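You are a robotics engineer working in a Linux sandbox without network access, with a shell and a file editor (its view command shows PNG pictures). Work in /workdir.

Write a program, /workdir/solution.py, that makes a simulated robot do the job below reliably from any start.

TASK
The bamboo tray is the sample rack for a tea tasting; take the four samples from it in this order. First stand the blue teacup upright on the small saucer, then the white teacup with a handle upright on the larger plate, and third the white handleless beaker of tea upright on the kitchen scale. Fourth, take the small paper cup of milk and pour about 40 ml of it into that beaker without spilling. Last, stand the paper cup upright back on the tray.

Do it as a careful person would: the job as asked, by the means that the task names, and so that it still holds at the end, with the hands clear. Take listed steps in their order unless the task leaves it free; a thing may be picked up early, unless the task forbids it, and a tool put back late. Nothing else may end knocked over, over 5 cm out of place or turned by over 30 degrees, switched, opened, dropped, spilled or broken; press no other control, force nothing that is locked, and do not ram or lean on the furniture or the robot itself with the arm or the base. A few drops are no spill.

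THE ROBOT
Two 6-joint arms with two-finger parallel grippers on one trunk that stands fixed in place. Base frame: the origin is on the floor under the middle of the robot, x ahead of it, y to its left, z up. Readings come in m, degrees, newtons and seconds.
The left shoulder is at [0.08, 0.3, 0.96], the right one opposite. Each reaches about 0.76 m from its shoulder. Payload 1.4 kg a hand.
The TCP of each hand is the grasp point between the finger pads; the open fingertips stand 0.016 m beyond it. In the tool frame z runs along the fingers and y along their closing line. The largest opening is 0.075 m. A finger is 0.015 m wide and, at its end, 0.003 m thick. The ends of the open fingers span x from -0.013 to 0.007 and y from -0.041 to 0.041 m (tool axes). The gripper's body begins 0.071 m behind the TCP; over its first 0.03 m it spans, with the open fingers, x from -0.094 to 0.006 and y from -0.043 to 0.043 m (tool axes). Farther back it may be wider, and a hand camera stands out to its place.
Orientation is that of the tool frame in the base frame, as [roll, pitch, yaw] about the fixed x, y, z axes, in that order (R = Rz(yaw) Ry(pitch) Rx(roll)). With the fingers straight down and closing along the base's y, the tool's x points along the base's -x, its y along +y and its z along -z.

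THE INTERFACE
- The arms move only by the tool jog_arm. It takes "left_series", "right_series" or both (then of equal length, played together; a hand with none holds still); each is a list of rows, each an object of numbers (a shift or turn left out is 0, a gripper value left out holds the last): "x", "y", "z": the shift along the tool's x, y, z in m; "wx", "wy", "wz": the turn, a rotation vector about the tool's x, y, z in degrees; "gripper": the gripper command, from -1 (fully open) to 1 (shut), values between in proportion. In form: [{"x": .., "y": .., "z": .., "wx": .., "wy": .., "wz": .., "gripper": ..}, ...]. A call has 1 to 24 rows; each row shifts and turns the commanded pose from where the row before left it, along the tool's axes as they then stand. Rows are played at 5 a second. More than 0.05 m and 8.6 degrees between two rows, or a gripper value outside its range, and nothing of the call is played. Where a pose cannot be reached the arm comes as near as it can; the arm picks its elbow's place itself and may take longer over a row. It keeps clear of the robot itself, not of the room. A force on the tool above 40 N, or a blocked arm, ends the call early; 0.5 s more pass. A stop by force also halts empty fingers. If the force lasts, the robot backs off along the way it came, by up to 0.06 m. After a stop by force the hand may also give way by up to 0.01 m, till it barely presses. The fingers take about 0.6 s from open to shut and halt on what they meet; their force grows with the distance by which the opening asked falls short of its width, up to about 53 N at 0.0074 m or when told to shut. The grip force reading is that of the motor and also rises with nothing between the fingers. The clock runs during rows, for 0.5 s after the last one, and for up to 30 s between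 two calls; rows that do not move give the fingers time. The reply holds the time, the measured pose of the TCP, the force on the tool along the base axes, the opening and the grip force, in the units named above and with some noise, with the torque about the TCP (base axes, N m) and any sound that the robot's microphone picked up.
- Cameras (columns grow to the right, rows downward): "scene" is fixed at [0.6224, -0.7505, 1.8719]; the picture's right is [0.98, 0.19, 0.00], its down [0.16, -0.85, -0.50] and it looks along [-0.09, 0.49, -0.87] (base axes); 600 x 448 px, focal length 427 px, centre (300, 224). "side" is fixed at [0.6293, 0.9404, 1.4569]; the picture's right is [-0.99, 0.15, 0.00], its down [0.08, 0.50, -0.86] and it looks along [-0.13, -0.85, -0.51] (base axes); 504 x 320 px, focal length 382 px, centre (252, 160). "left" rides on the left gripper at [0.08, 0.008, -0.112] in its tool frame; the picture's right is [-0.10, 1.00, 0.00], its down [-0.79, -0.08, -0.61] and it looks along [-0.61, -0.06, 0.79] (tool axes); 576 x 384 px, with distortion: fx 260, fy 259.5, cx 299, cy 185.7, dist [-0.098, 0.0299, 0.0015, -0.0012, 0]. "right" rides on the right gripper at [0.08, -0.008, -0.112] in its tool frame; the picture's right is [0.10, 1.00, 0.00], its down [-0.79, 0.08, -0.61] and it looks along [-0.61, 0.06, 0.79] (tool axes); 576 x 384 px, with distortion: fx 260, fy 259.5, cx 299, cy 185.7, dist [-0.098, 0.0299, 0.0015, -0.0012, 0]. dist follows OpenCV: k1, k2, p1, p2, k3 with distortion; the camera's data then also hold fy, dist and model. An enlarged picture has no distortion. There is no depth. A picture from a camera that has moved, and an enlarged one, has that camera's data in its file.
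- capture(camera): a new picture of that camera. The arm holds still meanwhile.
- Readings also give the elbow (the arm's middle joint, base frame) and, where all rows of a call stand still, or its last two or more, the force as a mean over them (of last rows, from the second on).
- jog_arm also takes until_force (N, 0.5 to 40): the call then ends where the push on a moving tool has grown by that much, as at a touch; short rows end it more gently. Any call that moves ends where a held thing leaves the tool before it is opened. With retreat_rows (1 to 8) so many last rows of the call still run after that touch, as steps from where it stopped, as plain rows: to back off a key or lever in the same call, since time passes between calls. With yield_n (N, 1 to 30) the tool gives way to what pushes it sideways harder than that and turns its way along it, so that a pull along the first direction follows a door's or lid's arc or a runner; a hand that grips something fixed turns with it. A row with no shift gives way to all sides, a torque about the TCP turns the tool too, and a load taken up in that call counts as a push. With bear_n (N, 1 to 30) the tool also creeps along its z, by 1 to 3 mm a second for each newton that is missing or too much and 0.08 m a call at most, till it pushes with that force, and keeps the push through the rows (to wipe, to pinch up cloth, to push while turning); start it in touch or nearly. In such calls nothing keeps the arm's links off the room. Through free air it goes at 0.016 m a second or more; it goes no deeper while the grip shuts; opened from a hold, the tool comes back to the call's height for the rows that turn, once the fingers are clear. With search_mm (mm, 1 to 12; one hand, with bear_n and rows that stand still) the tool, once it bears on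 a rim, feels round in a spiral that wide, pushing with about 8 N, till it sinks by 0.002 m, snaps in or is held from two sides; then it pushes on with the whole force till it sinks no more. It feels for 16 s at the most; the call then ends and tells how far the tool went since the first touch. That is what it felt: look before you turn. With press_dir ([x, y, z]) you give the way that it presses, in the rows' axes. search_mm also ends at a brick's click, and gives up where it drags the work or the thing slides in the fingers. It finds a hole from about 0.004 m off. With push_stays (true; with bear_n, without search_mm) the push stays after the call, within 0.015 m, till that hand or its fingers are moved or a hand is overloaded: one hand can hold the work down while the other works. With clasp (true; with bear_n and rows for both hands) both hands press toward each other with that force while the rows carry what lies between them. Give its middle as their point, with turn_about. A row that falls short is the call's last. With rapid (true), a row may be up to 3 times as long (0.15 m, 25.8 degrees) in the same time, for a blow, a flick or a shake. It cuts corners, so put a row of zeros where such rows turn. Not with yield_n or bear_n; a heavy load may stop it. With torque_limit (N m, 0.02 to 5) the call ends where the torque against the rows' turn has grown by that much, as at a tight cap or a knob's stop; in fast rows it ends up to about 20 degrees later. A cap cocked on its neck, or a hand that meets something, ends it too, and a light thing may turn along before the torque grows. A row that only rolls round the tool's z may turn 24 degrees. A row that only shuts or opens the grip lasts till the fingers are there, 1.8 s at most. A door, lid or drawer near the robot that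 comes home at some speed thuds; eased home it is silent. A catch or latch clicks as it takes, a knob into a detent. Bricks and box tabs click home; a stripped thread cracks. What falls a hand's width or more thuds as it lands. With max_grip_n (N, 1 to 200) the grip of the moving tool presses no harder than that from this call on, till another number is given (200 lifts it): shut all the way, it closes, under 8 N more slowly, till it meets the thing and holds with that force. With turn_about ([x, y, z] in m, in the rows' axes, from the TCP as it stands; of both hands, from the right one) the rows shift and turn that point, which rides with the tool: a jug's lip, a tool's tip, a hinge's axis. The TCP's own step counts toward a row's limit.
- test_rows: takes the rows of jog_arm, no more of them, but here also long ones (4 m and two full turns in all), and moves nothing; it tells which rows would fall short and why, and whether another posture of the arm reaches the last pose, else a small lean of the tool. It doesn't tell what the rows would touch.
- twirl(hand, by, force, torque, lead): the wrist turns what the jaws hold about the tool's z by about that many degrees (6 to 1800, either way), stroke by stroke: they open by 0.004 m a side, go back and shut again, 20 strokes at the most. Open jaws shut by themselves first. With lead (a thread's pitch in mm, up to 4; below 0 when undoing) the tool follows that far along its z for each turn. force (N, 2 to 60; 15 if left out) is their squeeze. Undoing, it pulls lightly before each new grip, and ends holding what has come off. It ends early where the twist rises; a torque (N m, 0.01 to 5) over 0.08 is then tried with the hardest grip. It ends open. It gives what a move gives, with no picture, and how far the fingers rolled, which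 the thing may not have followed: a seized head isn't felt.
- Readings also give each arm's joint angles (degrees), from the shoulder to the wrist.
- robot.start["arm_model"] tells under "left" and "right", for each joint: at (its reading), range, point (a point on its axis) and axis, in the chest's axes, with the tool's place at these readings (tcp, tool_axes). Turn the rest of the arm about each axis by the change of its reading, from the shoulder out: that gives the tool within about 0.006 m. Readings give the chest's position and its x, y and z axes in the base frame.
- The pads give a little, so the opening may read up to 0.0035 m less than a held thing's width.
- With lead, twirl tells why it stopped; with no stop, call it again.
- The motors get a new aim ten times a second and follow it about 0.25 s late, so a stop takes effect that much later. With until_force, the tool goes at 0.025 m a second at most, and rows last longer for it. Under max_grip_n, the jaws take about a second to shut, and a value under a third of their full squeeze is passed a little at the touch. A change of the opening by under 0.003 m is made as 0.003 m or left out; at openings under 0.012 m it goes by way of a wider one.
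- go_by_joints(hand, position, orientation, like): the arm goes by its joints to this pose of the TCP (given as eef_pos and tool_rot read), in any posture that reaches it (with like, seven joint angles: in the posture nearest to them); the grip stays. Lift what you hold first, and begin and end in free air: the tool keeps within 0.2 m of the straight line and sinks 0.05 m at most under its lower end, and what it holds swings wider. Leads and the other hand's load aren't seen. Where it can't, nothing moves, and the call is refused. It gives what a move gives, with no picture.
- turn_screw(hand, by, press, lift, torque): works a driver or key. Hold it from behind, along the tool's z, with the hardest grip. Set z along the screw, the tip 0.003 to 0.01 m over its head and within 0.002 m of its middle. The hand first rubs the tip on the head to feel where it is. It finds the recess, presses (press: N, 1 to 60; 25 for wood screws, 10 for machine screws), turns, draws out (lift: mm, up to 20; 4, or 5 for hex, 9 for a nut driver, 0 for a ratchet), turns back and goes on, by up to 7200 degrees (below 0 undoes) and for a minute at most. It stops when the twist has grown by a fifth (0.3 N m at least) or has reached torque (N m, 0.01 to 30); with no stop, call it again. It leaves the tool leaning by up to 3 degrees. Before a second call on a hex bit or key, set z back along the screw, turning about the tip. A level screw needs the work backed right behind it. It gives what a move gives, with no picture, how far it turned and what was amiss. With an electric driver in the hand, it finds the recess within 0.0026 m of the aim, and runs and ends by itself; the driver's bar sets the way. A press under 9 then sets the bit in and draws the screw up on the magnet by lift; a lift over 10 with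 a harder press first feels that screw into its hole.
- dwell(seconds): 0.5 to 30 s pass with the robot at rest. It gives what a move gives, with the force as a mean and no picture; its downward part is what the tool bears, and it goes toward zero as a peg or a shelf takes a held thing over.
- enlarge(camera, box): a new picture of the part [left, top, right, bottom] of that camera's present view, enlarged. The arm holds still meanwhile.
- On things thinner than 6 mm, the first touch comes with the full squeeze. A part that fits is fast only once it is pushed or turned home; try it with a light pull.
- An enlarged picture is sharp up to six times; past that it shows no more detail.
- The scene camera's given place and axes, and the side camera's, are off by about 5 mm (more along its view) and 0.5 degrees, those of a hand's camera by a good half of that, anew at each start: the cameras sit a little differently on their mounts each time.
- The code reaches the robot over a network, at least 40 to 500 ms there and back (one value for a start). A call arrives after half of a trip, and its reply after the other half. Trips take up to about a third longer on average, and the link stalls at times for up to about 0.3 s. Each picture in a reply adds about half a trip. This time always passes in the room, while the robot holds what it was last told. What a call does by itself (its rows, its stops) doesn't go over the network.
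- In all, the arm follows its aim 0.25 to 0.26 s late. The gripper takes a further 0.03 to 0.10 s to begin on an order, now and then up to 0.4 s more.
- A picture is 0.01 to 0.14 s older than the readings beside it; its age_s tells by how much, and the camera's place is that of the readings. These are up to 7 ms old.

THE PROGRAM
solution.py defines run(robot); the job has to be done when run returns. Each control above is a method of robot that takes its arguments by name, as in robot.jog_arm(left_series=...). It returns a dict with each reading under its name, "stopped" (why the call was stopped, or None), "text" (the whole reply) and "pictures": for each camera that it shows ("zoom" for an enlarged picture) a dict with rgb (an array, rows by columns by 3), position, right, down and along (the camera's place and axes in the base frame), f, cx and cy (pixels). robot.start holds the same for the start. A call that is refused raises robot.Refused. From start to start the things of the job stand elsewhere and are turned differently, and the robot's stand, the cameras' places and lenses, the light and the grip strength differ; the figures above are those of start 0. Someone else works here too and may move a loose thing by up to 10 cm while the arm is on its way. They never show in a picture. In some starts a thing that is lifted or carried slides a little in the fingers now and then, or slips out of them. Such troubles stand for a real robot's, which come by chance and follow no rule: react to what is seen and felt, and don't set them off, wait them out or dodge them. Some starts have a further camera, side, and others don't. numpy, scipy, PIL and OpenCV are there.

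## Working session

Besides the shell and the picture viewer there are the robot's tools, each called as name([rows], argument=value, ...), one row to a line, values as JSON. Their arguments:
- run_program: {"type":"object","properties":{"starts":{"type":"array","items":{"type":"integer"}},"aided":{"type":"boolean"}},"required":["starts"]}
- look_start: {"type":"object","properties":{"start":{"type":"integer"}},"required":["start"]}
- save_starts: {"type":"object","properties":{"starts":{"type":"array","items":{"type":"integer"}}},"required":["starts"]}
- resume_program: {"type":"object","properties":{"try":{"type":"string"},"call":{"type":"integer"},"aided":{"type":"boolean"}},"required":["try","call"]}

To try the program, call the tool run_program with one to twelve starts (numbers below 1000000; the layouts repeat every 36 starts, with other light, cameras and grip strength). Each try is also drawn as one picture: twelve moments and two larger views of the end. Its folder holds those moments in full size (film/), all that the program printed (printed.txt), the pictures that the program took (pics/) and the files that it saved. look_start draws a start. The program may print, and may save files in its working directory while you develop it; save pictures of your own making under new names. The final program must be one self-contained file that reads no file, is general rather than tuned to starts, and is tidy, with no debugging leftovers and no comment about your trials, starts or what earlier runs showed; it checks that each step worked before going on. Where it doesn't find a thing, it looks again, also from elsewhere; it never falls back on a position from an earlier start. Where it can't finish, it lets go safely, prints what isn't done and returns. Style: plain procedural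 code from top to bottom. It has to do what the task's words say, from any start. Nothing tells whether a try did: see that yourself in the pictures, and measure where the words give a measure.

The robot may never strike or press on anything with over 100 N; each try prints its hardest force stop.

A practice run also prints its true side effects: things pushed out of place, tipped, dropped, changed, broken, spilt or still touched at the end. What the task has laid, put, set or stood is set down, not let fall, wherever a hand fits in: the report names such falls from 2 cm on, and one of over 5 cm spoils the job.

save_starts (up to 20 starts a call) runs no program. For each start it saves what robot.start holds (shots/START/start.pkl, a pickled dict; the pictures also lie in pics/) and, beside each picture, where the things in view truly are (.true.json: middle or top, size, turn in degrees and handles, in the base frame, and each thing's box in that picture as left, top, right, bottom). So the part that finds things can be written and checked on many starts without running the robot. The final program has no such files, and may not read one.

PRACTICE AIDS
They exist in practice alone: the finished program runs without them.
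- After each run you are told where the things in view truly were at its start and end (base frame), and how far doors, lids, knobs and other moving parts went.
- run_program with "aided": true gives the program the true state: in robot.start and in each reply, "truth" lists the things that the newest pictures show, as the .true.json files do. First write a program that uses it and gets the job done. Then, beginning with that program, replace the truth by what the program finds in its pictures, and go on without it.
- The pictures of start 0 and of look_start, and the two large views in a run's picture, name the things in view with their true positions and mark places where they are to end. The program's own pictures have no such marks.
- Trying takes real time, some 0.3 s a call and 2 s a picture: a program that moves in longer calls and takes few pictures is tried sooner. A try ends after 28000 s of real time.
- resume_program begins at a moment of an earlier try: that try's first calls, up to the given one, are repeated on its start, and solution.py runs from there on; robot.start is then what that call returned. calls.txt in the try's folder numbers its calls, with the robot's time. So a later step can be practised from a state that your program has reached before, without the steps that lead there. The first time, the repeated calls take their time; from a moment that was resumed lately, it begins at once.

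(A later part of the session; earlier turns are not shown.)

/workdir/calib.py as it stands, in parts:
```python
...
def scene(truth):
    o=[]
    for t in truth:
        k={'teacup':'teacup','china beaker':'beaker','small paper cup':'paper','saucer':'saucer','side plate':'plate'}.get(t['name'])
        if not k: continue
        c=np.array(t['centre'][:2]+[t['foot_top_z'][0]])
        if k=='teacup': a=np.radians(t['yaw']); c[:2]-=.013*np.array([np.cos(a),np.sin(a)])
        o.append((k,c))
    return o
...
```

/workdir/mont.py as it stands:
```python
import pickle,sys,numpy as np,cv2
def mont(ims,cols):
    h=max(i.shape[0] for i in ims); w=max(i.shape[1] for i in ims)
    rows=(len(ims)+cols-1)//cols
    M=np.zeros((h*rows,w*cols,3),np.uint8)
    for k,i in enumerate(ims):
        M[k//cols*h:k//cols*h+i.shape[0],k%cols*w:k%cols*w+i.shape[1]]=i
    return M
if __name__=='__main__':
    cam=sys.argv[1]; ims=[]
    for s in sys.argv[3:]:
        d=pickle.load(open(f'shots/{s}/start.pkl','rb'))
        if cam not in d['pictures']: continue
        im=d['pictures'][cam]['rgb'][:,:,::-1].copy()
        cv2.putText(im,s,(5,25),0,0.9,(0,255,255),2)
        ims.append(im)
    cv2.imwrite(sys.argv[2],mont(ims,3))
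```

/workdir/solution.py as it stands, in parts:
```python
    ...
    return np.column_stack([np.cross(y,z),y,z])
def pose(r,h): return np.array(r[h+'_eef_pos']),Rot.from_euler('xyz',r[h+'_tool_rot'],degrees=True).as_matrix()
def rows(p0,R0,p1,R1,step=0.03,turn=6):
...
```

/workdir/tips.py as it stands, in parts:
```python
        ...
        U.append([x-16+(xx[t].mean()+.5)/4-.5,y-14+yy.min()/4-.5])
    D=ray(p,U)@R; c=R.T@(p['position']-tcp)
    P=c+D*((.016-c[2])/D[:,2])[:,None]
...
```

```bash
cd /workdir; cat > core.py <<'E'
import cv2
import numpy as np
from scipy.ndimage import map_coordinates
from scipy.optimize import least_squares
from scipy.spatial.transform import Rotation

UP = np.array([0.0, 0.0, 1.0])
PROFILE = {
    'teacup': [(.022, 0), (.022, .006), (.0255, .009), (.0325, .015), (.037, .022), (.040, .030),
               (.0415, .039), (.0425, .050), (.043, .061)],
    'beaker': [(.040, 0), (.0435, .003), (.045, .009), (.0457, .040), (.0465, .0775)],
    'paper cup': [(.0266, 0), (.0374, .094), (.0392, .0965)],
    'saucer': [(.061, .0155)],
    'plate': [(.0992, .0195)],
}
TIP = np.array([.007, .039, .016])

def unit(v):
    return v / np.linalg.norm(v, axis=-1, keepdims=True)

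def spin(vector):
    return Rotation.from_rotvec(vector).as_matrix()

def turn_of(R):
    return Rotation.from_matrix(R).as_rotvec()

def turn_onto(a, b):
    c = np.cross(a, b)
    return c * np.arctan2(np.linalg.norm(c), a @ b) / max(np.linalg.norm(c), 1e-9)

def tool_axes(heading, pitch):
    a, t = np.radians([heading, pitch])
    z = np.array([np.cos(t) * np.cos(a), np.cos(t) * np.sin(a), -np.sin(t)])
    y = np.array([-np.sin(a), np.cos(a), 0])
    return np.column_stack([np.cross(y, z), y, z])

def project(pic, points):
    d = points - pic['position']
    z = np.maximum(d @ pic['along'], 1e-3)
    x, y = d @ pic['right'] / z, d @ pic['down'] / z
    if 'dist' in pic:
        k1, k2, p1, p2 = pic['dist'][:4]
        r = x * x + y * y
        g = 1 + k1 * r + k2 * r * r
        x, y = x * g + 2 * p1 * x * y + p2 * (r + 2 * x * x), y * g + p1 * (r + 2 * y * y) + 2 * p2 * x * y
    return np.stack([pic['cx'] - .5 + pic['f'] * x, pic['cy'] - .5 + pic.get('fy', pic['f']) * y], -1)

def rays(pic, pixels):
    K = np.array([[pic['f'], 0, pic['cx'] - .5], [0, pic.get('fy', pic['f']), pic['cy'] - .5], [0, 0, 1]])
    x = cv2.undistortPoints(np.array(pixels, float).reshape(-1, 1, 2), K,
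                            np.array(pic.get('dist', np.zeros(5)), float)).reshape(-1, 2)
    return pic['along'] + x[:, :1] * pic['right'] + x[:, 1:] * pic['down']

def features(rgb):
    r, g, b = np.moveaxis(cv2.GaussianBlur(rgb.astype(np.float32), (0, 0), .8) + 12, -1, 0)
    return np.dstack([.7 * np.log(r + g + b), np.log(r / b), 1.5 * np.log(r / g)])

def sample(image, pixels):
    at = [pixels[..., 1], pixels[..., 0]]
    return np.stack([map_coordinates(image[..., i], at, order=1, mode='nearest') for i in range(image.shape[2])], -1)

def outline(kind, eye):
    profile = PROFILE[kind]
    facing, distance = np.arctan2(eye[1], eye[0]), np.hypot(eye[0], eye[1])
    points, tangents = [], []
    rings = [(*profile[-1], np.linspace(0, 2 * np.pi, 48, endpoint=False))]
    if len(profile) > 1:
        r, h = profile[-1]
        rings = [(r, h, np.linspace(1.45, 2 * np.pi - 1.45, 24)), (r - .002, h + .0005, np.linspace(-1.2, 1.2, 12))]
    if kind == 'paper cup':
        rings.append((*profile[0], np.linspace(-1.1, 1.1, 8)))
    for r, h, angles in rings:
        c, s = np.cos(facing + angles), np.sin(facing + angles)
        points.append(np.column_stack([r * c, r * s, h + 0 * c]))
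        tangents.append(np.column_stack([-s, c, 0 * c]))
    for (r0, h0), (r1, h1) in zip(profile, profile[1:]):
        slope = (r1 - r0) / (h1 - h0)
        graze = (r0 + slope * (eye[2] - h0)) / distance
        if h1 - h0 < .004 or abs(graze) > .9:
            continue
        count = max(1, int((h1 - h0) / .005))
        t = (np.arange(count)[:, None] + .5) / count
        for side in (-1, 1):
            a = facing + side * np.arccos(graze)
            out = np.array([np.cos(a), np.sin(a), 0])
            points.append((r0 + t * (r1 - r0)) * out + (h0 + t * (h1 - h0)) * UP)
            tangents.append(np.tile(side * (slope * out + UP), (count, 1)))
    return np.vstack(points), np.vstack(tangents)

def drawn(pic, kind, foot, R):
    local, tangents = outline(kind, R.T @ (pic['position'] - foot))
    points = foot + local @ R.T
    pixels = project(pic, points)
    step = project(pic, points + 1e-4 * tangents @ R.T) - pixels
    return local, pixels, unit(step[:, ::-1] * [1, -1])

def in_view(pic, pixels):
    h, w = pic['rgb'].shape[:2]
    x, y = np.moveaxis(pixels.round().astype(int), -1, 0)
    seen = (x > 2) & (x < w - 3) & (y > 2) & (y < h - 3)
    if 'hidden' in pic:
        seen &= ~pic['hidden'][y.clip(0, h - 1), x.clip(0, w - 1)]
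    return seen

def edge_maps(feat, blur):
    smooth = cv2.GaussianBlur(feat, (0, 0), blur)
    gx, gy = (cv2.Sobel(smooth, -1, *d) * blur * .4 for d in ((1, 0), (0, 1)))
    maps = []
    for a in np.arange(8) * np.pi / 8:
        across = np.linalg.norm(gx * np.cos(a) + gy * np.sin(a), axis=2)
        along = np.linalg.norm(gy * np.cos(a) - gx * np.sin(a), axis=2)
        edge = np.maximum(across - along, 0)
        maps.append((edge / (edge + .12)).astype(np.float32))
    return np.array(maps)

def direction_bin(normals):
    return np.round(np.arctan2(normals[:, 1], normals[:, 0]) * 8 / np.pi).astype(int) % 8

def search(pic, kind, foot, R, slack):
    sight = foot + R @ UP * PROFILE[kind][-1][1] / 2 - pic['position']
    depth = sight @ pic['along']
    reach = int(slack * pic['f'] / depth) + 1
    maps = edge_maps(pic['features'], 2.0)
    if 'hidden' in pic:
        maps[:, pic['hidden']] = .25
    maps = np.pad(maps, ((0, 0), (2 * reach, 2 * reach), (2 * reach, 2 * reach)), constant_values=.25)
    offsets = np.arange(-reach, reach + 1)
    spread = (offsets[:, None] ** 2 + offsets ** 2) / reach ** 2
    best = (-1, foot)
    for deeper in np.linspace(-1, 1, 7) * min(slack / depth, .15):
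        moved = foot + deeper * sight
        _, pixels, normals = drawn(pic, kind, moved, R)
        votes = np.zeros_like(spread)
        for (x, y), k in zip(pixels.round().astype(int) + reach, direction_bin(normals)):
            patch = maps[k, max(y, 0):y + 2 * reach + 1, max(x, 0):x + 2 * reach + 1]
            votes += patch if patch.shape == votes.shape else .25
        votes = votes / len(pixels) - .04 * spread
        y, x = np.unravel_index(votes.argmax(), votes.shape)
        if votes.max() > best[0]:
            shift = offsets[x] * pic['right'] + offsets[y] * pic['down']
            best = (votes.max(), moved + shift * depth * (1 + deeper) / pic['f'])
    return best[1]

def refine(pic, kind, foot, R, give, reaches=(8, 6, 4, 3, 3)):
    foot0, R0, v = foot, R, np.zeros(6)
    for reach in reaches:
        local, pixels, normals = drawn(pic, kind, foot, R)
        s = np.arange(-reach - 1, reach + 1.1, .5)
        strip = sample(pic['features'], pixels[:, None] + s[:, None] * normals[:, None])
        rise = np.linalg.norm(strip[:, 4:] - strip[:, :-4], axis=2)
        weighed = rise / (rise + .3) * np.exp(-.6 * (s[2:-2] / reach) ** 2)
        i, n = weighed[:, 1:-1].argmax(1) + 1, np.arange(len(rise))
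        a, b, c = rise[n, i - 1], rise[n, i], rise[n, i + 1]
        offset = s[i + 2] + .5 * np.clip((a - c) / (2 * np.minimum(a - 2 * b + c, -1e-6)), -1, 1)
        seen = in_view(pic, pixels)
        weight = seen * np.clip((b - .02) / .08, 0, 1)
        edges = pixels + offset[:, None] * normals

        def misfit(v):
            points = foot0 + v[:3] * give[:3] + local @ (spin(v[3:] * give[3:]) @ R0).T
            return ((project(pic, points) - edges) * normals).sum(1)

        for _ in range(3):
            error = misfit(v)
            J = np.column_stack([(misfit(v + 1e-3 * e) - error) / 1e-3 for e in np.eye(6)])
            w = weight / (1 + (error / (.25 * reach)) ** 2) / 2
            v = v - np.linalg.solve(J.T @ (J * w[:, None]) + np.eye(6), J.T @ (w * error) + v)
        foot, R = foot0 + v[:3] * give[:3], spin(v[3:] * give[3:]) @ R0
    agree = (np.abs(misfit(v)) < 1.3) & (weight > .3)
    return foot, R, agree.sum() / max(seen.sum(), 1), seen.mean()

def read_pose(arm):
    reading, name = arm['reading'], arm['name']
    return (np.array(reading[name + '_eef_pos']),
            Rotation.from_euler('xyz', reading[name + '_tool_rot'], degrees=True).as_matrix())

def pose(arm):
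    p, R = read_pose(arm)
    return p + arm['shift'], R @ arm['lean']

def new_arm(robot, name):
    arm = {'name': name, 'reading': robot.start, 'shift': np.array([0, 0, -.010]), 'lean': spin([0, .045, 0]),
           'mount': np.zeros(3)}
    arm['command'] = read_pose(arm)
    return arm

def play(robot, arm, poses, **options):
    rows = []
    p0, R0 = arm['command']
    for p, R in poses:
        step = [*(R0.T @ (p - p0)), *np.degrees(turn_of(R0.T @ R))]
        rows.append(dict(zip(('x', 'y', 'z', 'wx', 'wy', 'wz'), map(float, step))))
        p0, R0 = p, R
    arm['command'] = p0, R0
    for first in range(0, len(rows), 24):
        reply = robot.jog_arm(**{arm['name'] + '_series': rows[first:first + 24]}, **options)
        arm['reading'] = reply
        if reply['stopped'] or 'out of reach' in reply['text']:
            print('STOP', reply['text'])
            arm['command'] = read_pose(arm)
            return False
    return True

def steer(robot, arm, p1, R1, speed=.12, rate=25, **options):
    p0, R0 = arm['command']
    turn = turn_of(R0.T @ R1)
    count = int(np.ceil(5 * max(np.linalg.norm(p1 - p0) / speed, np.degrees(np.linalg.norm(turn)) / rate, .2)))
    t = (1 - np.cos(np.pi * np.arange(1, count + 1) / count)) / 2
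    return play(robot, arm, [(p0 + s * (p1 - p0), R0 @ spin(s * turn)) for s in t], **options)

def move(robot, arm, p, R, within=None, **options):
    done = steer(robot, arm, p - arm['shift'], R @ arm['lean'].T, **options)
    for _ in range(4 if within else 0):
        miss = p - pose(arm)[0]
        if not done or np.linalg.norm(miss) < within:
            break
        done = steer(robot, arm, arm['command'][0] + .8 * miss, arm['command'][1], speed=.04)
    return done

def grip(robot, arm, opening, force=200):
    row = {'gripper': float(np.clip(1 - 2 * opening / .075, -1, 1))}
    arm['reading'] = robot.jog_arm(**{arm['name'] + '_series': [row, {}, {}]}, max_grip_n=force)
    return arm['reading'][arm['name'] + '_width']

def hand_picture(robot, arm):
    pic = dict(robot.capture(camera=arm['name'])['pictures'][arm['name']])
    return placed(pic, arm)

def placed(pic, arm):
    (p_read, R_read), (p, R) = read_pose(arm), pose(arm)
    pic = dict(pic)
    pic['position'] = p + R @ (R_read.T @ (pic['position'] - p_read) + arm['mount'])
    for axis in ('right', 'down', 'along'):
        pic[axis] = R @ R_read.T @ pic[axis]
    pic['features'] = features(pic['rgb'])
    hidden = np.zeros(pic['rgb'].shape[:2], np.uint8)
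    half = arm['reading'][arm['name'] + '_width'] / 2
    finger = np.array([[.007, 0, .016], [.007, .003, .016], [-.008, 0, .016], [-.06, 0, -.05],
                       [.007, 0, -.07], [.007, .026, -.07], [.007, .014, -.022]]) + [0, half, 0]
    for side in (-1, 1):
        corners = project(pic, p + finger * [1, side, 1] @ R.T).round().astype(np.int32)
        cv2.fillConvexPoly(hidden, cv2.convexHull(corners), 1)
    pic['hidden'] = cv2.dilate(hidden, np.ones((7, 7), np.uint8)) > 0
    return pic

def calibrate_mount(robot, arm):
    pic = hand_picture(robot, arm)
    p, R = pose(arm)
    tips = np.array([TIP * [1, -1, 1], TIP])
    found = []
    for x, y in project(pic, p + tips @ R.T).round().astype(int):
        window = pic['rgb'][y - 16:y + 24, x - 18:x + 18].max(2).astype(np.float32)
        window = cv2.GaussianBlur(cv2.resize(window, None, fx=4, fy=4, interpolation=cv2.INTER_CUBIC), (0, 0), 2)
        dark = window < .4 * np.percentile(window, 5) + .6 * np.percentile(window, 60)
        labels = cv2.connectedComponents(dark.astype(np.uint8))[1]
        rows, columns = np.nonzero(labels == np.bincount(labels[-1], dark[-1]).argmax())
        found.append([x - 18.375 + columns[rows < rows.min() + 8].mean() / 4, y - 16.5 + rows.min() / 4])
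    across = [np.eye(3) - np.outer(d, d) for d in unit(rays(pic, found) @ R)]
    eye = np.linalg.solve(sum(across), sum(A @ tip for A, tip in zip(across, tips)))
    arm['mount'] = arm['mount'] + eye - R.T @ (pic['position'] - p)
    print('mount', arm['name'], (arm['mount'] * 1000).round(1))
E
cat > dbg.py <<'E'

import pickle
NSHOT=[0]
def overlay(pic,items,tag=''):
    im=cv2.resize(pic['rgb'][:,:,::-1],None,fx=1.5,fy=1.5,interpolation=cv2.INTER_CUBIC)
    for kind,foot,R in items:
        _,px,_=drawn(pic,kind,foot,R)
        for u,s in zip((px+.5)*1.5-.5,in_view(pic,px)):
            if abs(u).max()<5000: cv2.circle(im,tuple((u*16).astype(int)),18,(0,0,255) if s else (255,255,0),-1,cv2.LINE_AA,4)
    if 'dist' in pic: im=im[::-1,::-1].copy()
    NSHOT[0]+=1
    cv2.putText(im,f'{NSHOT[0]} {tag}',(5,25),0,.8,(0,255,255),2)
    cv2.imwrite(f'ov{NSHOT[0]:03d}.jpg',im)
def true_things(reply):
    o={}
    for t in reply.get('truth',[]):
        if 'foot_top_z' not in t: continue
        c=np.array(t['centre'][:2]+[t['foot_top_z'][0]]); k=t['name']
        if k=='teacup':
            a=np.radians(t['yaw']); c[:2]-=.013*np.array([np.cos(a),np.sin(a)]); k='white' if 'blue' in o else 'blue'
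        o[k]=(c,t['tilt'],t['yaw'])
    return o
def state(arm,tag):
    r=arm['reading'];h=arm['name']
    print(tag,r['t'],'p',pose(arm)[0].round(4),'lag',((read_pose(arm)[0]-arm['command'][0])*1000).round(1),'F',r[h+'_contact_force'],'w',r[h+'_width'],r[h+'_gripper_force'],'q',r[h+'_joint angles'][3], {k:v for k,v in r.items() if 'sound' in k or 'hear' in k})
E
cat > exp1.py <<'E'
def look(robot,arm,kind,foot,R=np.eye(3),held=False,tag=''):
    pic=hand_picture(robot,arm)
    f=search(pic,kind,foot,R,.025)
    f,R,q,seen=refine(pic,kind,f,R,np.array([.02,.02,.02,.07,.07,1e-4]))
    overlay(pic,[(kind,f,R)],tag)
    p,Rt=pose(arm)
    print('  look',tag,'d',((f-foot)*1000).round(1),'tilt',np.degrees(turn_onto(UP,R@UP)).round(1),'q',round(q,2),round(seen,2))
    if not held:
        fix=spin(turn_onto(R@UP,UP))
        arm['lean']=arm['lean']@Rt.T@fix@Rt
        arm['shift']=arm['shift']+foot-(p+fix@(f-p))
        print('   shift',(arm['shift']*1000).round(1),'lean',np.degrees(turn_of(arm['lean'])).round(1))
    return f,R
def truth(robot,k):
    r=robot.capture(camera='scene'); t=true_things(r).get(k); print('  TRUE',k,t)
def transfer(robot,arm,k,kind,foot,goal,pitch,depth,extra=0):
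    base=np.array([.06,.3 if arm['name']=='left' else -.3,0])
    r,h=PROFILE[kind][-1]
    def grasp(foot):
        d=foot-base; az=np.degrees(np.arctan2(d[1],d[0]))+extra
        R=tool_axes(az,pitch)
        return foot+(r-.003)*R[:,1]+(h-depth)*UP,R
    p,R=grasp(foot); ahead=np.cross(R[:,1],UP)
    grip(robot,arm,.04)
    move(robot,arm,p+.1*UP-.08*ahead,R); state(arm,'high')
    move(robot,arm,p+.045*UP-.02*ahead,R); state(arm,'hover')
    look(robot,arm,kind,foot,tag='hover')
    move(robot,arm,p+.025*UP,R,within=.002,speed=.06); state(arm,'low')
    look(robot,arm,kind,foot,tag='low')
    move(robot,arm,p,R,within=.0015,speed=.04); state(arm,'at')
    look(robot,arm,kind,foot,tag='at')
    grip(robot,arm,0); state(arm,'shut'); truth(robot,k)
    f,Rc=look(robot,arm,kind,foot,held=True,tag='shut')
    p1,R1=pose(arm); rel=R1.T@(f-p1),R1.T@Rc
    def held(tag):
        p1,R1=pose(arm); f,Rc=look(robot,arm,kind,p1+R1@rel[0],R1@rel[1],held=True,tag=tag); truth(robot,k)
    move(robot,arm,p+.045*UP,R,speed=.05); state(arm,'lift'); held('lift')
    p2,R2=grasp(goal)
    move(robot,arm,p2+.045*UP,R2); state(arm,'over'); held('over')
    robot.enlarge(camera='side',box=[*map(float,project(robot.start['pictures']['side'],p2)-[40,40]),*map(float,project(robot.start['pictures']['side'],p2)+[40,20])])
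    for dz in (.012,.008,.004,0,-.004,-.008):
        move(robot,arm,p2+dz*UP,R2,speed=.03); state(arm,f'down {dz}'); truth(robot,k)
    held('down')
    grip(robot,arm,.035); state(arm,'open'); truth(robot,k)
    move(robot,arm,p2+.06*UP,R2,speed=.06); state(arm,'up'); truth(robot,k)
    move(robot,arm,p2+.1*UP-.1*np.cross(R2[:,1],UP),R2)
def run(robot):
    T=true_things(robot.start)
    arms={h:new_arm(robot,h) for h in('left','right')}
    for h,s in(('left',1),('right',-1)):
        a=arms[h]
        if pose(a)[0][2]<.98: move(robot,a,np.array([.305,s*.3,.99]),tool_axes(0,90))
        move(robot,a,np.array([.29,s*.3,1.1]),tool_axes(0,35),rate=30)
        calibrate_mount(robot,a)
    transfer(robot,arms['right'],'blue','teacup',T['blue'][0],T['saucer'][0]+.006*UP,48,.005)
    transfer(robot,arms['right'],'white','teacup',T['white'][0],T['side plate'][0]+.006*UP,28,.006)
    transfer(robot,arms['left'],'china beaker','beaker',T['china beaker'][0],T['kitchen scale'][0]+.018*UP,33,.012,-8)
    robot.enlarge(camera='scene',box=[340,35,420,105])
E
cat core.py dbg.py exp1.py > solution.py
cat > ov.py <<'E'
import sys,glob,cv2
from mont import mont
d=sys.argv[1]; k=float(sys.argv[2]); cols=int(sys.argv[3]); f=sorted(glob.glob(d+'/ov*.jpg'))
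if len(sys.argv)>4: f=[f'{d}/ov{int(i):03d}.jpg' for i in sys.argv[4:]]
cv2.imwrite('v/a.png',mont([cv2.resize(cv2.imread(x),None,fx=k,fy=k,interpolation=cv2.INTER_AREA) for x in f],cols))
E
```

```text
(no output)
```

run_program(starts=[0], aided=true)

```text
start 0: the program ran to its end; ended at 125 s after 131 calls; force stops 0; side effects: none; picture: runs/004_start0/film.png
truly, at the start (base frame, m): teacup middle [0.5, -0.122, 0.947], turned -90.0 degrees; saucer middle [0.44, -0.416, 0.918], turned -84.0 degrees; teacup middle [0.65, -0.122, 0.947], turned -90.0 degrees; side plate middle [0.666, -0.452, 0.92], turned 138.0 degrees; china beaker middle [0.65, 0.06, 0.955], turned 90.0 degrees; kitchen scale middle [0.654, 0.374, 0.919], turned -4.0 degrees; small paper cup middle [0.5, 0.06, 0.965], turned 90.0 degrees; bamboo tray middle [0.58, -0.03, 0.918], turned 90.0 degrees; left crockery cupboard door middle [0.427, 0.254, 0.51], turned to 0.0 degrees (shut 0.0, open 108.0); kitchen scale tare button middle [0.703, 0.284, 0.929], slid to -0.0 (shut 0.0, open 0.002); right crockery cupboard door middle [0.427, -0.194, 0.51], turned to 0.0 degrees (shut 0.0, open 108.0)
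truly, at the end (base frame, m): teacup middle [0.442, -0.416, 0.945], turned -124.0 degrees; saucer middle [0.44, -0.416, 0.918], turned -84.0 degrees; teacup middle [0.653, -0.447, 0.947], turned -120.0 degrees; side plate middle [0.666, -0.452, 0.92], turned 138.0 degrees; china beaker middle [0.663, 0.371, 0.967], turned 124.0 degrees; kitchen scale middle [0.654, 0.374, 0.919], turned -4.0 degrees; small paper cup middle [0.5, 0.061, 0.965], turned 90.0 degrees; bamboo tray middle [0.58, -0.028, 0.918], turned 90.0 degrees; kitchen scale tare button middle [0.703, 0.284, 0.929], slid to -0.0 (shut 0.0, open 0.002); tea bag middle [0.837, -0.151, 0.928], turned 93.0 degrees; tea box middle [0.838, -0.12, 0.949], turned -90.0 degrees; kettle lid middle [0.699, -0.765, 1.125], turned to -0.0 degrees (shut 0.0, open 82.0); tea bag middle [0.837, -0.089, 0.928], turned 92.0 degrees; kettle base middle [0.698, -0.762, 0.921], turned -90.0 degrees; kettle middle [0.698, -0.793, 1.024], turned -90.0 degrees; flask cup middle [0.858, 0.08, 1.142], turned -90.0 degrees
truly, parts that move: left crockery cupboard door turns from 0 (shut) to 108 (open) degrees: 0 at the start, 0 to 0 on the way, 0 at the end; kitchen scale tare button slides from 0 (shut) to 2 (open) mm: -0 at the start, -0 to -0 on the way, -0 at the end; right crockery cupboard door turns from 0 (shut) to 108 (open) degrees: 0 at the start, 0 to 0 on the way, 0 at the end; kettle lid turns from 0 (shut) to 82 (open) degrees: -0 at the start, -0 to -0 on the way, -0 at the end; kettle switch turns from 0 (shut) to 14 (open) degrees: 0 at the start, 0 to 0 on the way, 0 at the end
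lag [-3.5  0.8  2.3] F [-7.7, 2.5, -1.3] w 0.04 0.1 q 50.6 {}
  look low d [ 0.2 -0.9  1.3] tilt [-0.2  0.1  0. ] q 0.75 0.94
   shift [ 0.9  4.3 -9.7] lean [ 0.3  3.1 -0.5]
at 100.1 p [0.6712 0.0976 0.9798] lag [  0.2  -0.4 -10.6] F [-5.9, 1.8, -2.6] w 0.04 0.1 q 55.7 {}
  look at d [ 1.6 -1.2  1.5] tilt [-0.8 -1.6  0. ] q 0.61 0.84
   shift [  1.1   4.5 -11.2] lean [ 0.4  4.9 -0.6]
shut 102.3 p [0.6716 0.0971 0.9834] lag [ 0.4 -1.1 -5.5] F [-2.3, 1.4, 0.7] w 0.0082 52.5 q 54.9 {}
  TRUE china beaker (array([0.648, 0.062, 0.916]), 1, 85.0)
  look shut d [-2.4  2.5  0.9] tilt [-0.2 -0.4  0. ] q 0.5 0.75
lift 104.6 p [0.6672 0.1003 1.0041] lag [ -4.7   2.7 -22.4] F [-9.9, 2.2, -6.1] w 0.008 53.0 q 47.8 {}
  look lift d [-9.  26.6 12.4] tilt [ 3.1  2.1 -0. ] q 0.52 0.66
  TRUE china beaker (array([0.643, 0.065, 0.936]), 1, 86.0)
over 108.8 p [0.6475 0.418  1.0123] lag [ -7.2   0.5 -26.2] F [-6.3, -1.4, -6.2] w 0.0066 53.2 q 65.9 {}
  look over d [4.  0.9 6.5] tilt [ 2.7  1.5 -0. ] q 0.63 0.67
  TRUE china beaker (array([0.647, 0.369, 0.943]), 3, 118.0)
down 0.012 111.7 p [0.6525 0.4178 0.998 ] lag [-2.2  0.3 -7.5] F [6.9, 2.5, 3.4] w 0.0066 53.3 q 72.4 {}
  TRUE china beaker (array([0.653, 0.37 , 0.926]), 5, 118.0)
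down 0.008 112.8 p [0.654  0.4179 0.9983] lag [-0.7  0.4 -3.2] F [7.7, 1.5, 2.7] w 0.0066 53.6 q 73.1 {}
  TRUE china beaker (array([0.655, 0.37 , 0.925]), 6, 118.0)
down 0.004 113.9 p [0.6549 0.418  0.9978] lag [0.2 0.5 0.3] F [4.6, 1.9, 4.1] w 0.0065 53.5 q 73.3 {}
  TRUE china beaker (array([0.656, 0.37 , 0.925]), 6, 118.0)
down 0 115.1 p [0.657  0.4181 0.9985] lag [2.3 0.6 5. ] F [5.8, 2.2, 4.4] w 0.0065 53.0 q 73.9 {}
  TRUE china beaker (array([0.659, 0.37 , 0.925]), 7, 118.0)
down -0.004 116.2 p [0.659  0.4183 0.9985] lag [4.3 0.8 9. ] F [6.2, 1.8, 5.6] w 0.0065 52.8 q 74.4 {}
  TRUE china beaker (array([0.661, 0.37 , 0.924]), 8, 118.0)
down -0.008 117.4 p [0.6594 0.4181 0.9986] lag [ 4.7  0.6 13.1] F [6.4, 3.0, 5.6] w 0.0065 52.5 q 75.2 {}
  TRUE china beaker (array([0.662, 0.37 , 0.924]), 9, 118.0)
  look down d [ 3.4 -0.1  7.8] tilt [ 3.2 -3.7  0. ] q 0.58 0.67
  TRUE china beaker (array([0.662, 0.37 , 0.924]), 9, 118.0)
open 120.7 p [0.6595 0.4185 0.9998] lag [ 4.8  1.  14.3] F [-0.2, -1.3, -0.1] w 0.0355 0.1 q 75.2 {}
  TRUE china beaker (array([0.663, 0.371, 0.928]), 0, 124.0)
up 122.9 p [0.6541 0.4169 1.0567] lag [-0.6 -0.6  3.2] F [-9.3, -1.7, -4.4] w 0.0355 0.2 q 61.7 {}
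  TRUE china beaker (array([0.663, 0.371, 0.928]), 0, 124.0)
```

```bash
cd /workdir; head -88 runs/004_start0/printed.txt | sed 's/array//; s/{}//'; python3 ov.py runs/004_start0 .45 4
```

```text
mount left [0.2 1.8 4.2]
mount right [-1.4 -2.1  1.1]
high 13.8 p [ 0.4093 -0.1075  1.0718] lag [-1.4 -3.3 -0.2] F [-4.3, -3.4, -4.5] w 0.04 0.0 q 91.2 
hover 15.4 p [ 0.4611 -0.0814  1.018 ] lag [-4.6 -1.1  1. ] F [-5.2, -3.3, -2.9] w 0.04 0.0 q 90.3 
  look hover d [-1.   6.3  2.3] tilt [ 1.9 -1.   0. ] q 0.88 0.96
   shift [  2.7  -3.  -12.4] lean [ 1.   4.2 -0.9]
low 18.1 p [ 0.4837 -0.0722  0.9986] lag [-1.2  0.2  7.9] F [-0.7, 0.5, 2.7] w 0.04 0.0 q 91.8 
  look low d [3.3 0.6 0.4] tilt [ 0.1 -1.   0. ] q 0.67 0.94
   shift [  0.7  -3.5 -12.5] lean [ 0.8  5.1 -0.7]
at 21.7 p [ 0.484  -0.0718  0.9718] lag [0.7 1.5 6.1] F [0.5, 0.1, 2.4] w 0.04 0.1 q 97.6 
  look at d [0.7 0.3 0.4] tilt [ 0.2  0.6 -0. ] q 0.72 0.87
   shift [ -0.5  -3.6 -13.2] lean [ 1.1  4.6 -1. ]
shut 23.8 p [ 0.4846 -0.0727  0.9724] lag [2.5 0.7 7.4] F [-0.4, 0.3, 3.2] w 0.0052 52.4 q 97.6 
  TRUE blue (([ 0.50486698, -0.10804947,  0.915     ]), 1, -85.0)
  look shut d [ 18.2   4.1 -16.8] tilt [-1.7  0.6  0. ] q 0.49 0.8
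lift 26.3 p [ 0.4769 -0.0746  1.0048] lag [ -7.2  -2.3 -12.2] F [-3.9, -1.5, -3.7] w 0.005 52.8 q 87.6 
  look lift d [-6.4 -1.  14.9] tilt [ 2.   3.1 -0. ] q 0.82 0.74
  TRUE blue (([ 0.49409317, -0.10903167,  0.94      ]), 5, -86.0)
over 30.6 p [ 0.4474 -0.3744  1.0052] lag [ -4.3   3.3 -11.8] F [0.9, 0.9, -0.3] w 0.0049 52.7 q 106.4 
  look over d [-9.2  7.4 15.8] tilt [ 4.7  1.9 -0. ] q 0.89 0.7
  TRUE blue (([ 0.4368236 , -0.40061774,  0.94      ]), 6, -127.0)
down 0.012 33.4 p [ 0.4456 -0.3759  0.9746] lag [-6.1  1.8 -9.4] F [2.7, -0.2, -1.0] w 0.0049 53.3 q 113.7 
  TRUE blue (([ 0.4358236 , -0.40261774,  0.909     ]), 6, -127.0)
down 0.008 34.6 p [ 0.4469 -0.3756  0.9731] lag [-4.8  2.1 -6.9] F [1.4, -1.0, 0.8] w 0.0049 52.5 q 114.3 
  TRUE blue (([ 0.4368236 , -0.40261774,  0.908     ]), 6, -127.0)
down 0.004 35.8 p [ 0.4493 -0.3769  0.973 ] lag [-2.4  0.8 -3. ] F [5.5, -0.4, 3.9] w 0.0049 52.9 q 114.9 
  TRUE blue (([ 0.4408236 , -0.40361774,  0.908     ]), 6, -127.0)
down 0 36.9 p [ 0.4518 -0.3773  0.973 ] lag [0.1 0.4 1. ] F [2.3, -0.1, 3.3] w 0.0049 52.8 q 115.7 
  TRUE blue (([ 0.4438236 , -0.40461774,  0.909     ]), 5, -127.0)
down -0.004 38.1 p [ 0.4534 -0.378   0.9725] lag [ 1.7 -0.3  4.5] F [2.1, -0.3, 3.1] w 0.0049 52.3 q 116.2 
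  TRUE blue (([ 0.4458236 , -0.40561774,  0.909     ]), 5, -127.0)
down -0.008 39.2 p [ 0.4548 -0.3794  0.9724] lag [ 3.1 -1.7  8.4] F [3.0, -0.1, 5.3] w 0.0049 52.8 q 116.7 
  TRUE blue (([ 0.44764121, -0.40648278,  0.91      ]), 5, -126.0)
  look down d [-8.3  1.4 -0.3] tilt [ 2.   4.4 -0. ] q 0.43 0.85
  TRUE blue (([ 0.44764121, -0.40648278,  0.91      ]), 5, -126.0)
open 42.0 p [ 0.4542 -0.379   0.9711] lag [ 2.5 -1.3  7.1] F [1.5, 0.2, 3.3] w 0.0349 0.0 q 116.9 
  TRUE blue (([ 0.44926951, -0.40522251,  0.914     ]), 0, -124.0)
up 44.1 p [ 0.4521 -0.3778  1.0267] lag [ 0.4 -0.1 -5.3] F [-0.3, -0.9, -2.6] w 0.0349 0.0 q 103.4 
  TRUE blue (([ 0.44926951, -0.40522251,  0.914     ]), 0, -124.0)
high 51.1 p [ 0.5598 -0.0999  1.071 ] lag [-1.8 -4.3 -0. ] F [-5.1, -3.4, -2.9] w 0.0398 0.1 q 88.3 
hover 52.6 p [ 0.6137 -0.0798  1.0176] lag [-5.  -2.7  1.6] F [-6.0, -1.6, -0.9] w 0.0398 0.1 q 81.3 
  look hover d [-5.5 -5.5  5.7] tilt [-0.7  0.   0. ] q 0.88 0.96
   shift [  5.    0.7 -18.6] lean [ 0.8  4.4 -0.4]
low 57.7 p [ 0.6395 -0.0701  0.9965] lag [0.9 0.9 4.6] F [1.7, 1.2, 1.1] w 0.0398 0.0 q 77.3 
  look low d [1.  0.2 1.5] tilt [-0.4 -1.3  0. ] q 0.85 1.0
   shift [  5.7   0.  -19.6] lean [0.5 5.5 0.3]
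at 60.5 p [ 0.6379 -0.0713  0.9721] lag [ 0.6 -0.9  3. ] F [3.0, 1.5, 1.8] w 0.0398 0.1 q 83.0 
  look at d [-8.9  2.7  9.9] tilt [ 1.4 -0.1  0. ] q 0.27 0.83
   shift [ 14.7  -1.6 -30.4] lean [ 1.   6.  -0.9]
shut 62.8 p [ 0.6475 -0.0749  0.9646] lag [ 1.2 -2.9  6.3] F [-0.9, -0.6, 2.0] w 0.0062 52.9 q 83.0 
  TRUE white (([ 0.65145369, -0.11100792,  0.912     ]), 4, -92.0)
  look shut d [-8.   1.4  4.1] tilt [ 3.2 -0.5  0. ] q 0.3 0.61
lift 65.4 p [ 0.6346 -0.0759  0.9793] lag [ -3.1  -5.  -36.7] F [0.5, -0.6, -4.6] w 0.0062 53.1 q 78.4 
  look lift d [-0.9 21.  -1.7] tilt [ 7.1  2.5 -0. ] q 0.3 0.61
  TRUE white (([ 0.63445369, -0.11200792,  0.921     ]), 6, -92.0)
over 69.8 p [ 0.6685 -0.4094  0.9997] lag [ -7.3   3.8 -16.3] F [-7.1, 0.7, -4.3] w 0.0062 53.2 q 77.0 
  look over d [ 13.9 -10.2 -15.5] tilt [ 4.8  0.1 -0. ] q 0.46 0.72
  TRUE white (([ 0.64908031, -0.43709728,  0.942     ]), 6, -123.0)
down 0.012 72.8 p [ 0.6691 -0.4104  0.9696] lag [ -6.7   2.8 -13.4] F [0.9, -0.3, 0.3] w 0.0062 52.9 q 82.1 
  TRUE white (([ 0.65008031, -0.43809728,  0.912     ]), 6, -123.0)
down 0.008 73.9 p [ 0.6699 -0.4107  0.967 ] lag [ -5.9   2.5 -12. ] F [-1.5, 0.3, -0.2] w 0.0062 53.0 q 82.7 
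  TRUE white (([ 0.65108031, -0.43809728,  0.91      ]), 6, -123.0)
down 0.004 75.1 p [ 0.6706 -0.4107  0.967 ] lag [-5.2  2.5 -8. ] F [0.3, 0.3, 0.7] w 0.0061 53.0 q 83.1 
  TRUE white (([ 0.65208031, -0.43809728,  0.91      ]), 7, -123.0)
down 0 76.3 p [ 0.6721 -0.4109  0.967 ] lag [-3.7  2.3 -4. ] F [1.0, 0.1, 0.6] w 0.0061 53.2 q 83.6 
  TRUE white (([ 0.65408031, -0.43909728,  0.91      ]), 7, -123.0)
down -0.004 77.4 p [ 0.6735 -0.4108  0.9673] lag [-2.3  2.4  0.3] F [7.1, -0.7, 1.7] w 0.0061 52.9 q 84.2 
  TRUE white (([ 0.65608031, -0.43909728,  0.91      ]), 7, -123.0)
down -0.008 78.6 p [ 0.6743 -0.4107  0.9666] lag [-1.5  2.5  3.6] F [-3.0, 0.6, 1.4] w 0.0061 52.9 q 84.6 
  TRUE white (([ 0.65708031, -0.43909728,  0.91      ]), 7, -123.0)
  look down d [-15.1  -4.6  -6.4] tilt [ 5.  -3.8  0. ] q 0.32 0.69
  TRUE white (([ 0.65708031, -0.43909728,  0.91      ]), 7, -123.0)
open 81.2 p [ 0.6754 -0.4122  0.9687] lag [-0.4  1.   5.7] F [1.5, 0.7, 1.5] w 0.035 0.1 q 84.8 
  TRUE white (([ 0.6595    , -0.43574167,  0.916     ]), 0, -120.0)
up 83.3 p [ 0.6786 -0.4138  1.0234] lag [ 2.8 -0.6 -7.6] F [-4.6, 1.1, -2.7] w 0.035 0.0 q 72.1 
  TRUE white (([ 0.6595    , -0.43574167,  0.916     ]), 0, -120.0)
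high 90.5 p [0.6025 0.14   1.0862] lag [-0.2  2.2  4.7] F [-8.9, 2.7, -4.9] w 0.04 0.1 q 63.9 
hover 92.0 p [0.6504 0.1087 1.03  ] lag [-4.1  1.   3.5] F [-10.7, 3.3, -5.0] w 0.04 0.1 q 54.9 
  look hover d [ 0.5 -2.8 -1.8] tilt [ 0.4 -0.9  0. ] q 0.84 0.97
   shift [ 1.3  3.7 -8.6] lean [ 0.4  3.1 -0.7]
low 94.7 p [0.6706 0.0979 1.0058] lag [-3.5  0.8  2.3] F [-7.7, 2.5, -1.3] w 0.04 0.1 q 50.6 
  look low d [ 0.2 -0.9  1.3] tilt [-0.2  0.1  0. ] q 0.75 0.94
   shift [ 0.9  4.3 -9.7] lean [ 0.3  3.1 -0.5]
at 100.1 p [0.6712 0.0976 0.9798] lag [  0.2  -0.4 -10.6] F [-5.9, 1.8, -2.6] w 0.04 0.1 q 55.7 
  look at d [ 1.6 -1.2  1.5] tilt [-0.8 -1.6  0. ] q 0.61 0.84
   shift [  1.1   4.5 -11.2] lean [ 0.4  4.9 -0.6]
shut 102.3 p [0.6716 0.0971 0.9834] lag [ 0.4 -1.1 -5.5] F [-2.3, 1.4, 0.7] w 0.0082 52.5 q 54.9 
  TRUE china beaker (([0.648, 0.062, 0.916]), 1, 85.0)
```

View /workdir/v/a.png

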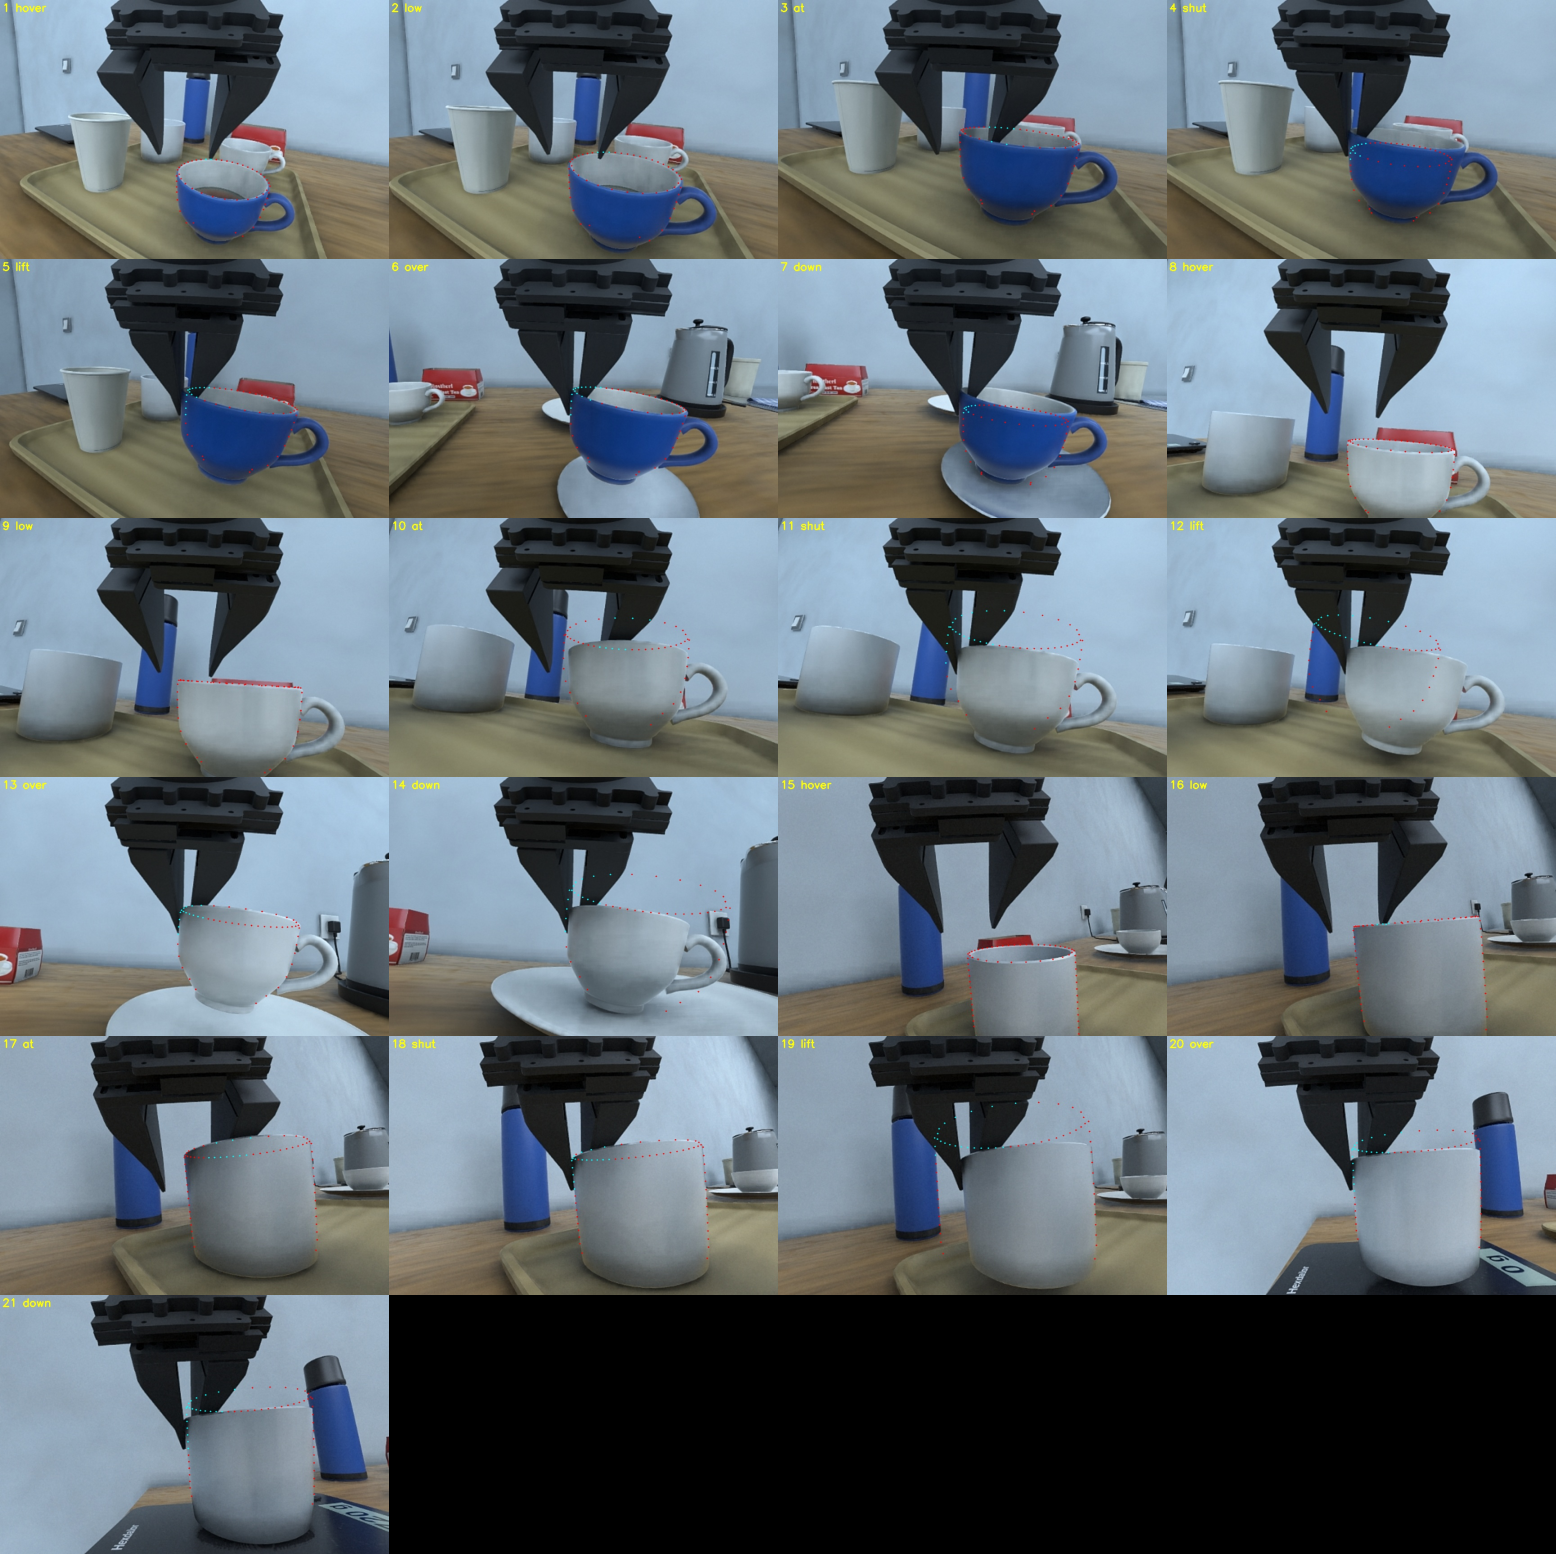

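```bash
cd /workdir
python3 - <<'E'
s=open('core.py').read()
a=s.index('def outline');b=s.index('def drawn')
s=s[:a]+'''def outline(kind, eye):
    """Points and tangents of the edges that a round thing shows to an eye, in the thing's own frame."""
    profile = np.array(PROFILE[kind])
    facing, distance = np.arctan2(eye[1], eye[0]), np.hypot(eye[0], eye[1])
    r, h = profile[-1]
    near = np.linspace(-1.2, 1.2, 14)
    if len(profile) == 1:
        rings = [(r, h, np.linspace(0, 2 * np.pi, 48, endpoint=False))]
    elif eye[2] > h:
        rings = [(r, h, np.linspace(1.45, 2 * np.pi - 1.45, 24))]
        if eye[2] > h + .1 * distance:
            rings.append((r - .0025, h + .0005, near))
    else:
        rings = [(r, h, near)]
    if len(profile) > 1:
        low = np.linspace(-1, 1, 9)
        steep = np.arctan2(eye[2] - profile[:, 1], distance * np.cos(low)[:, None] - profile[:, 0])
        rings.append((*profile[steep.argmax(1)].T, low))
    points, tangents = [], []
    for r, h, angles in rings:
        c, s = np.cos(facing + angles), np.sin(facing + angles)
        points.append(np.column_stack([r * c, r * s, h + 0 * c]))
        tangents.append(np.column_stack([-s, c, 0 * c]))
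    for (r0, h0), (r1, h1) in zip(profile, profile[1:]):
        slope = (r1 - r0) / (h1 - h0)
        graze = (r0 + slope * (eye[2] - h0)) / distance
        if h1 < .01 or h1 - h0 < .004 or abs(graze) > .9:
            continue
        count = max(1, int((h1 - h0) / .005))
        t = (np.arange(count)[:, None] + .5) / count
        for side in (-1, 1):
            a = facing + side * np.arccos(graze)
            out = np.array([np.cos(a), np.sin(a), 0])
            points.append((r0 + t * (r1 - r0)) * out + (h0 + t * (h1 - h0)) * UP)
            tangents.append(np.tile(side * (slope * out + UP), (count, 1)))
    return np.vstack(points), np.vstack(tangents)

'''+s[b:]
open('core.py','w').write(s)
E
cat > exp2.py <<'E'
def run(robot):
    arms={h:new_arm(robot,h) for h in('left','right')}
    a=arms['left']
    move(robot,a,np.array([.305,.3,.99]),tool_axes(0,90))
    move(robot,a,np.array([.29,.3,1.1]),tool_axes(0,35),rate=30)
    S=robot.start['pictures']['side']; out=[]
    p=np.array([.6,.42,1.12])
    y=unit(S['position']-p); z=unit(np.cross(y,UP)); R=np.column_stack([np.cross(y,z),y,z])
    R=R@spin([0,.4,0])
    move(robot,a,p,R,within=.002)
    grip(robot,a,0)
    u=project(S,p-.06*R[:,2])
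    r=robot.enlarge(camera='side',box=[*map(float,u-[130,85]),*map(float,u+[130,85])]); out.append((r['pictures']['zoom'],pose(a)))
    grip(robot,a,.075)
    z=np.array([1,0,0.]);x=unit(S['position']-p); y=unit(np.cross(x,z)*-1); 
    R=tool_axes(0,20)@spin([0,0,np.radians(-62)])
    move(robot,a,p,R,within=.002)
    u=project(S,p-.06*R[:,2])
    r=robot.enlarge(camera='side',box=[*map(float,u-[130,85]),*map(float,u+[130,85])]); out.append((r['pictures']['zoom'],pose(a)))
    pickle.dump(out,open('log.pkl','wb'))
E
cat core.py dbg.py exp2.py > solution.py
```

```text
(no output)
```

run_program(starts=[0], aided=true)

```text
start 0: the program ran to its end; ended at 19 s after 11 calls; force stops 0; side effects: none; picture: runs/005_start0/film.png
truly, at the start (base frame, m): teacup middle [0.5, -0.122, 0.947], turned -90.0 degrees; saucer middle [0.44, -0.416, 0.918], turned -84.0 degrees; teacup middle [0.65, -0.122, 0.947], turned -90.0 degrees; side plate middle [0.666, -0.452, 0.92], turned 138.0 degrees; china beaker middle [0.65, 0.06, 0.955], turned 90.0 degrees; kitchen scale middle [0.654, 0.374, 0.919], turned -4.0 degrees; small paper cup middle [0.5, 0.06, 0.965], turned 90.0 degrees; bamboo tray middle [0.58, -0.03, 0.918], turned 90.0 degrees; left crockery cupboard door middle [0.427, 0.254, 0.51], turned to 0.0 degrees (shut 0.0, open 108.0); kitchen scale tare button middle [0.703, 0.284, 0.929], slid to -0.0 (shut 0.0, open 0.002); right crockery cupboard door middle [0.427, -0.194, 0.51], turned to 0.0 degrees (shut 0.0, open 108.0)
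truly, at the end (base frame, m): teacup middle [0.5, -0.122, 0.947], turned -90.0 degrees; saucer middle [0.44, -0.416, 0.918], turned -84.0 degrees; teacup middle [0.65, -0.122, 0.947], turned -90.0 degrees; side plate middle [0.666, -0.452, 0.92], turned 138.0 degrees; china beaker middle [0.65, 0.06, 0.955], turned 90.0 degrees; kitchen scale middle [0.654, 0.374, 0.919], turned -4.0 degrees; small paper cup middle [0.5, 0.06, 0.965], turned 90.0 degrees; bamboo tray middle [0.58, -0.03, 0.918], turned 90.0 degrees; kitchen scale tare button middle [0.703, 0.284, 0.929], slid to -0.0 (shut 0.0, open 0.002); right crockery cupboard door middle [0.427, -0.194, 0.51], turned to 0.0 degrees (shut 0.0, open 108.0); flask cup middle [0.858, 0.08, 1.142], turned -90.0 degrees; vacuum flask middle [0.858, 0.08, 1.036], turned -90.0 degrees
truly, parts that move: left crockery cupboard door turns from 0 (shut) to 108 (open) degrees: 0 at the start, 0 to 0 on the way, 0 at the end; kitchen scale tare button slides from 0 (shut) to 2 (open) mm: -0 at the start, -0 to -0 on the way, -0 at the end; right crockery cupboard door turns from 0 (shut) to 108 (open) degrees: 0 at the start, 0 to 0 on the way, 0 at the end
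```

```bash
cd /workdir; python3 - <<'E'
from core import *
import pickle
from mont import mont
L=pickle.load(open('runs/005_start0/log.pkl','rb'));ims=[]
for pic,(p,R) in L:
    k=1.7
    im=cv2.resize((255*(pic['rgb'][:,:,::-1]/255.)**.6).astype(np.uint8),None,fx=k,fy=k,interpolation=cv2.INTER_CUBIC)
    for x in np.arange(-.12,.101,.02):
        for z in np.arange(-.22,.021,.02):
            u=(project(pic,p+R@[x,0,z])+.5)*k
            cv2.circle(im,tuple(u.astype(int)),3 if abs(x)<1e-6 or abs(z)<1e-6 else 1,(0,0,255),-1)
    ims.append(im)
cv2.imwrite('v/a.png',mont(ims,2))
E
```

```text
(no output)
```

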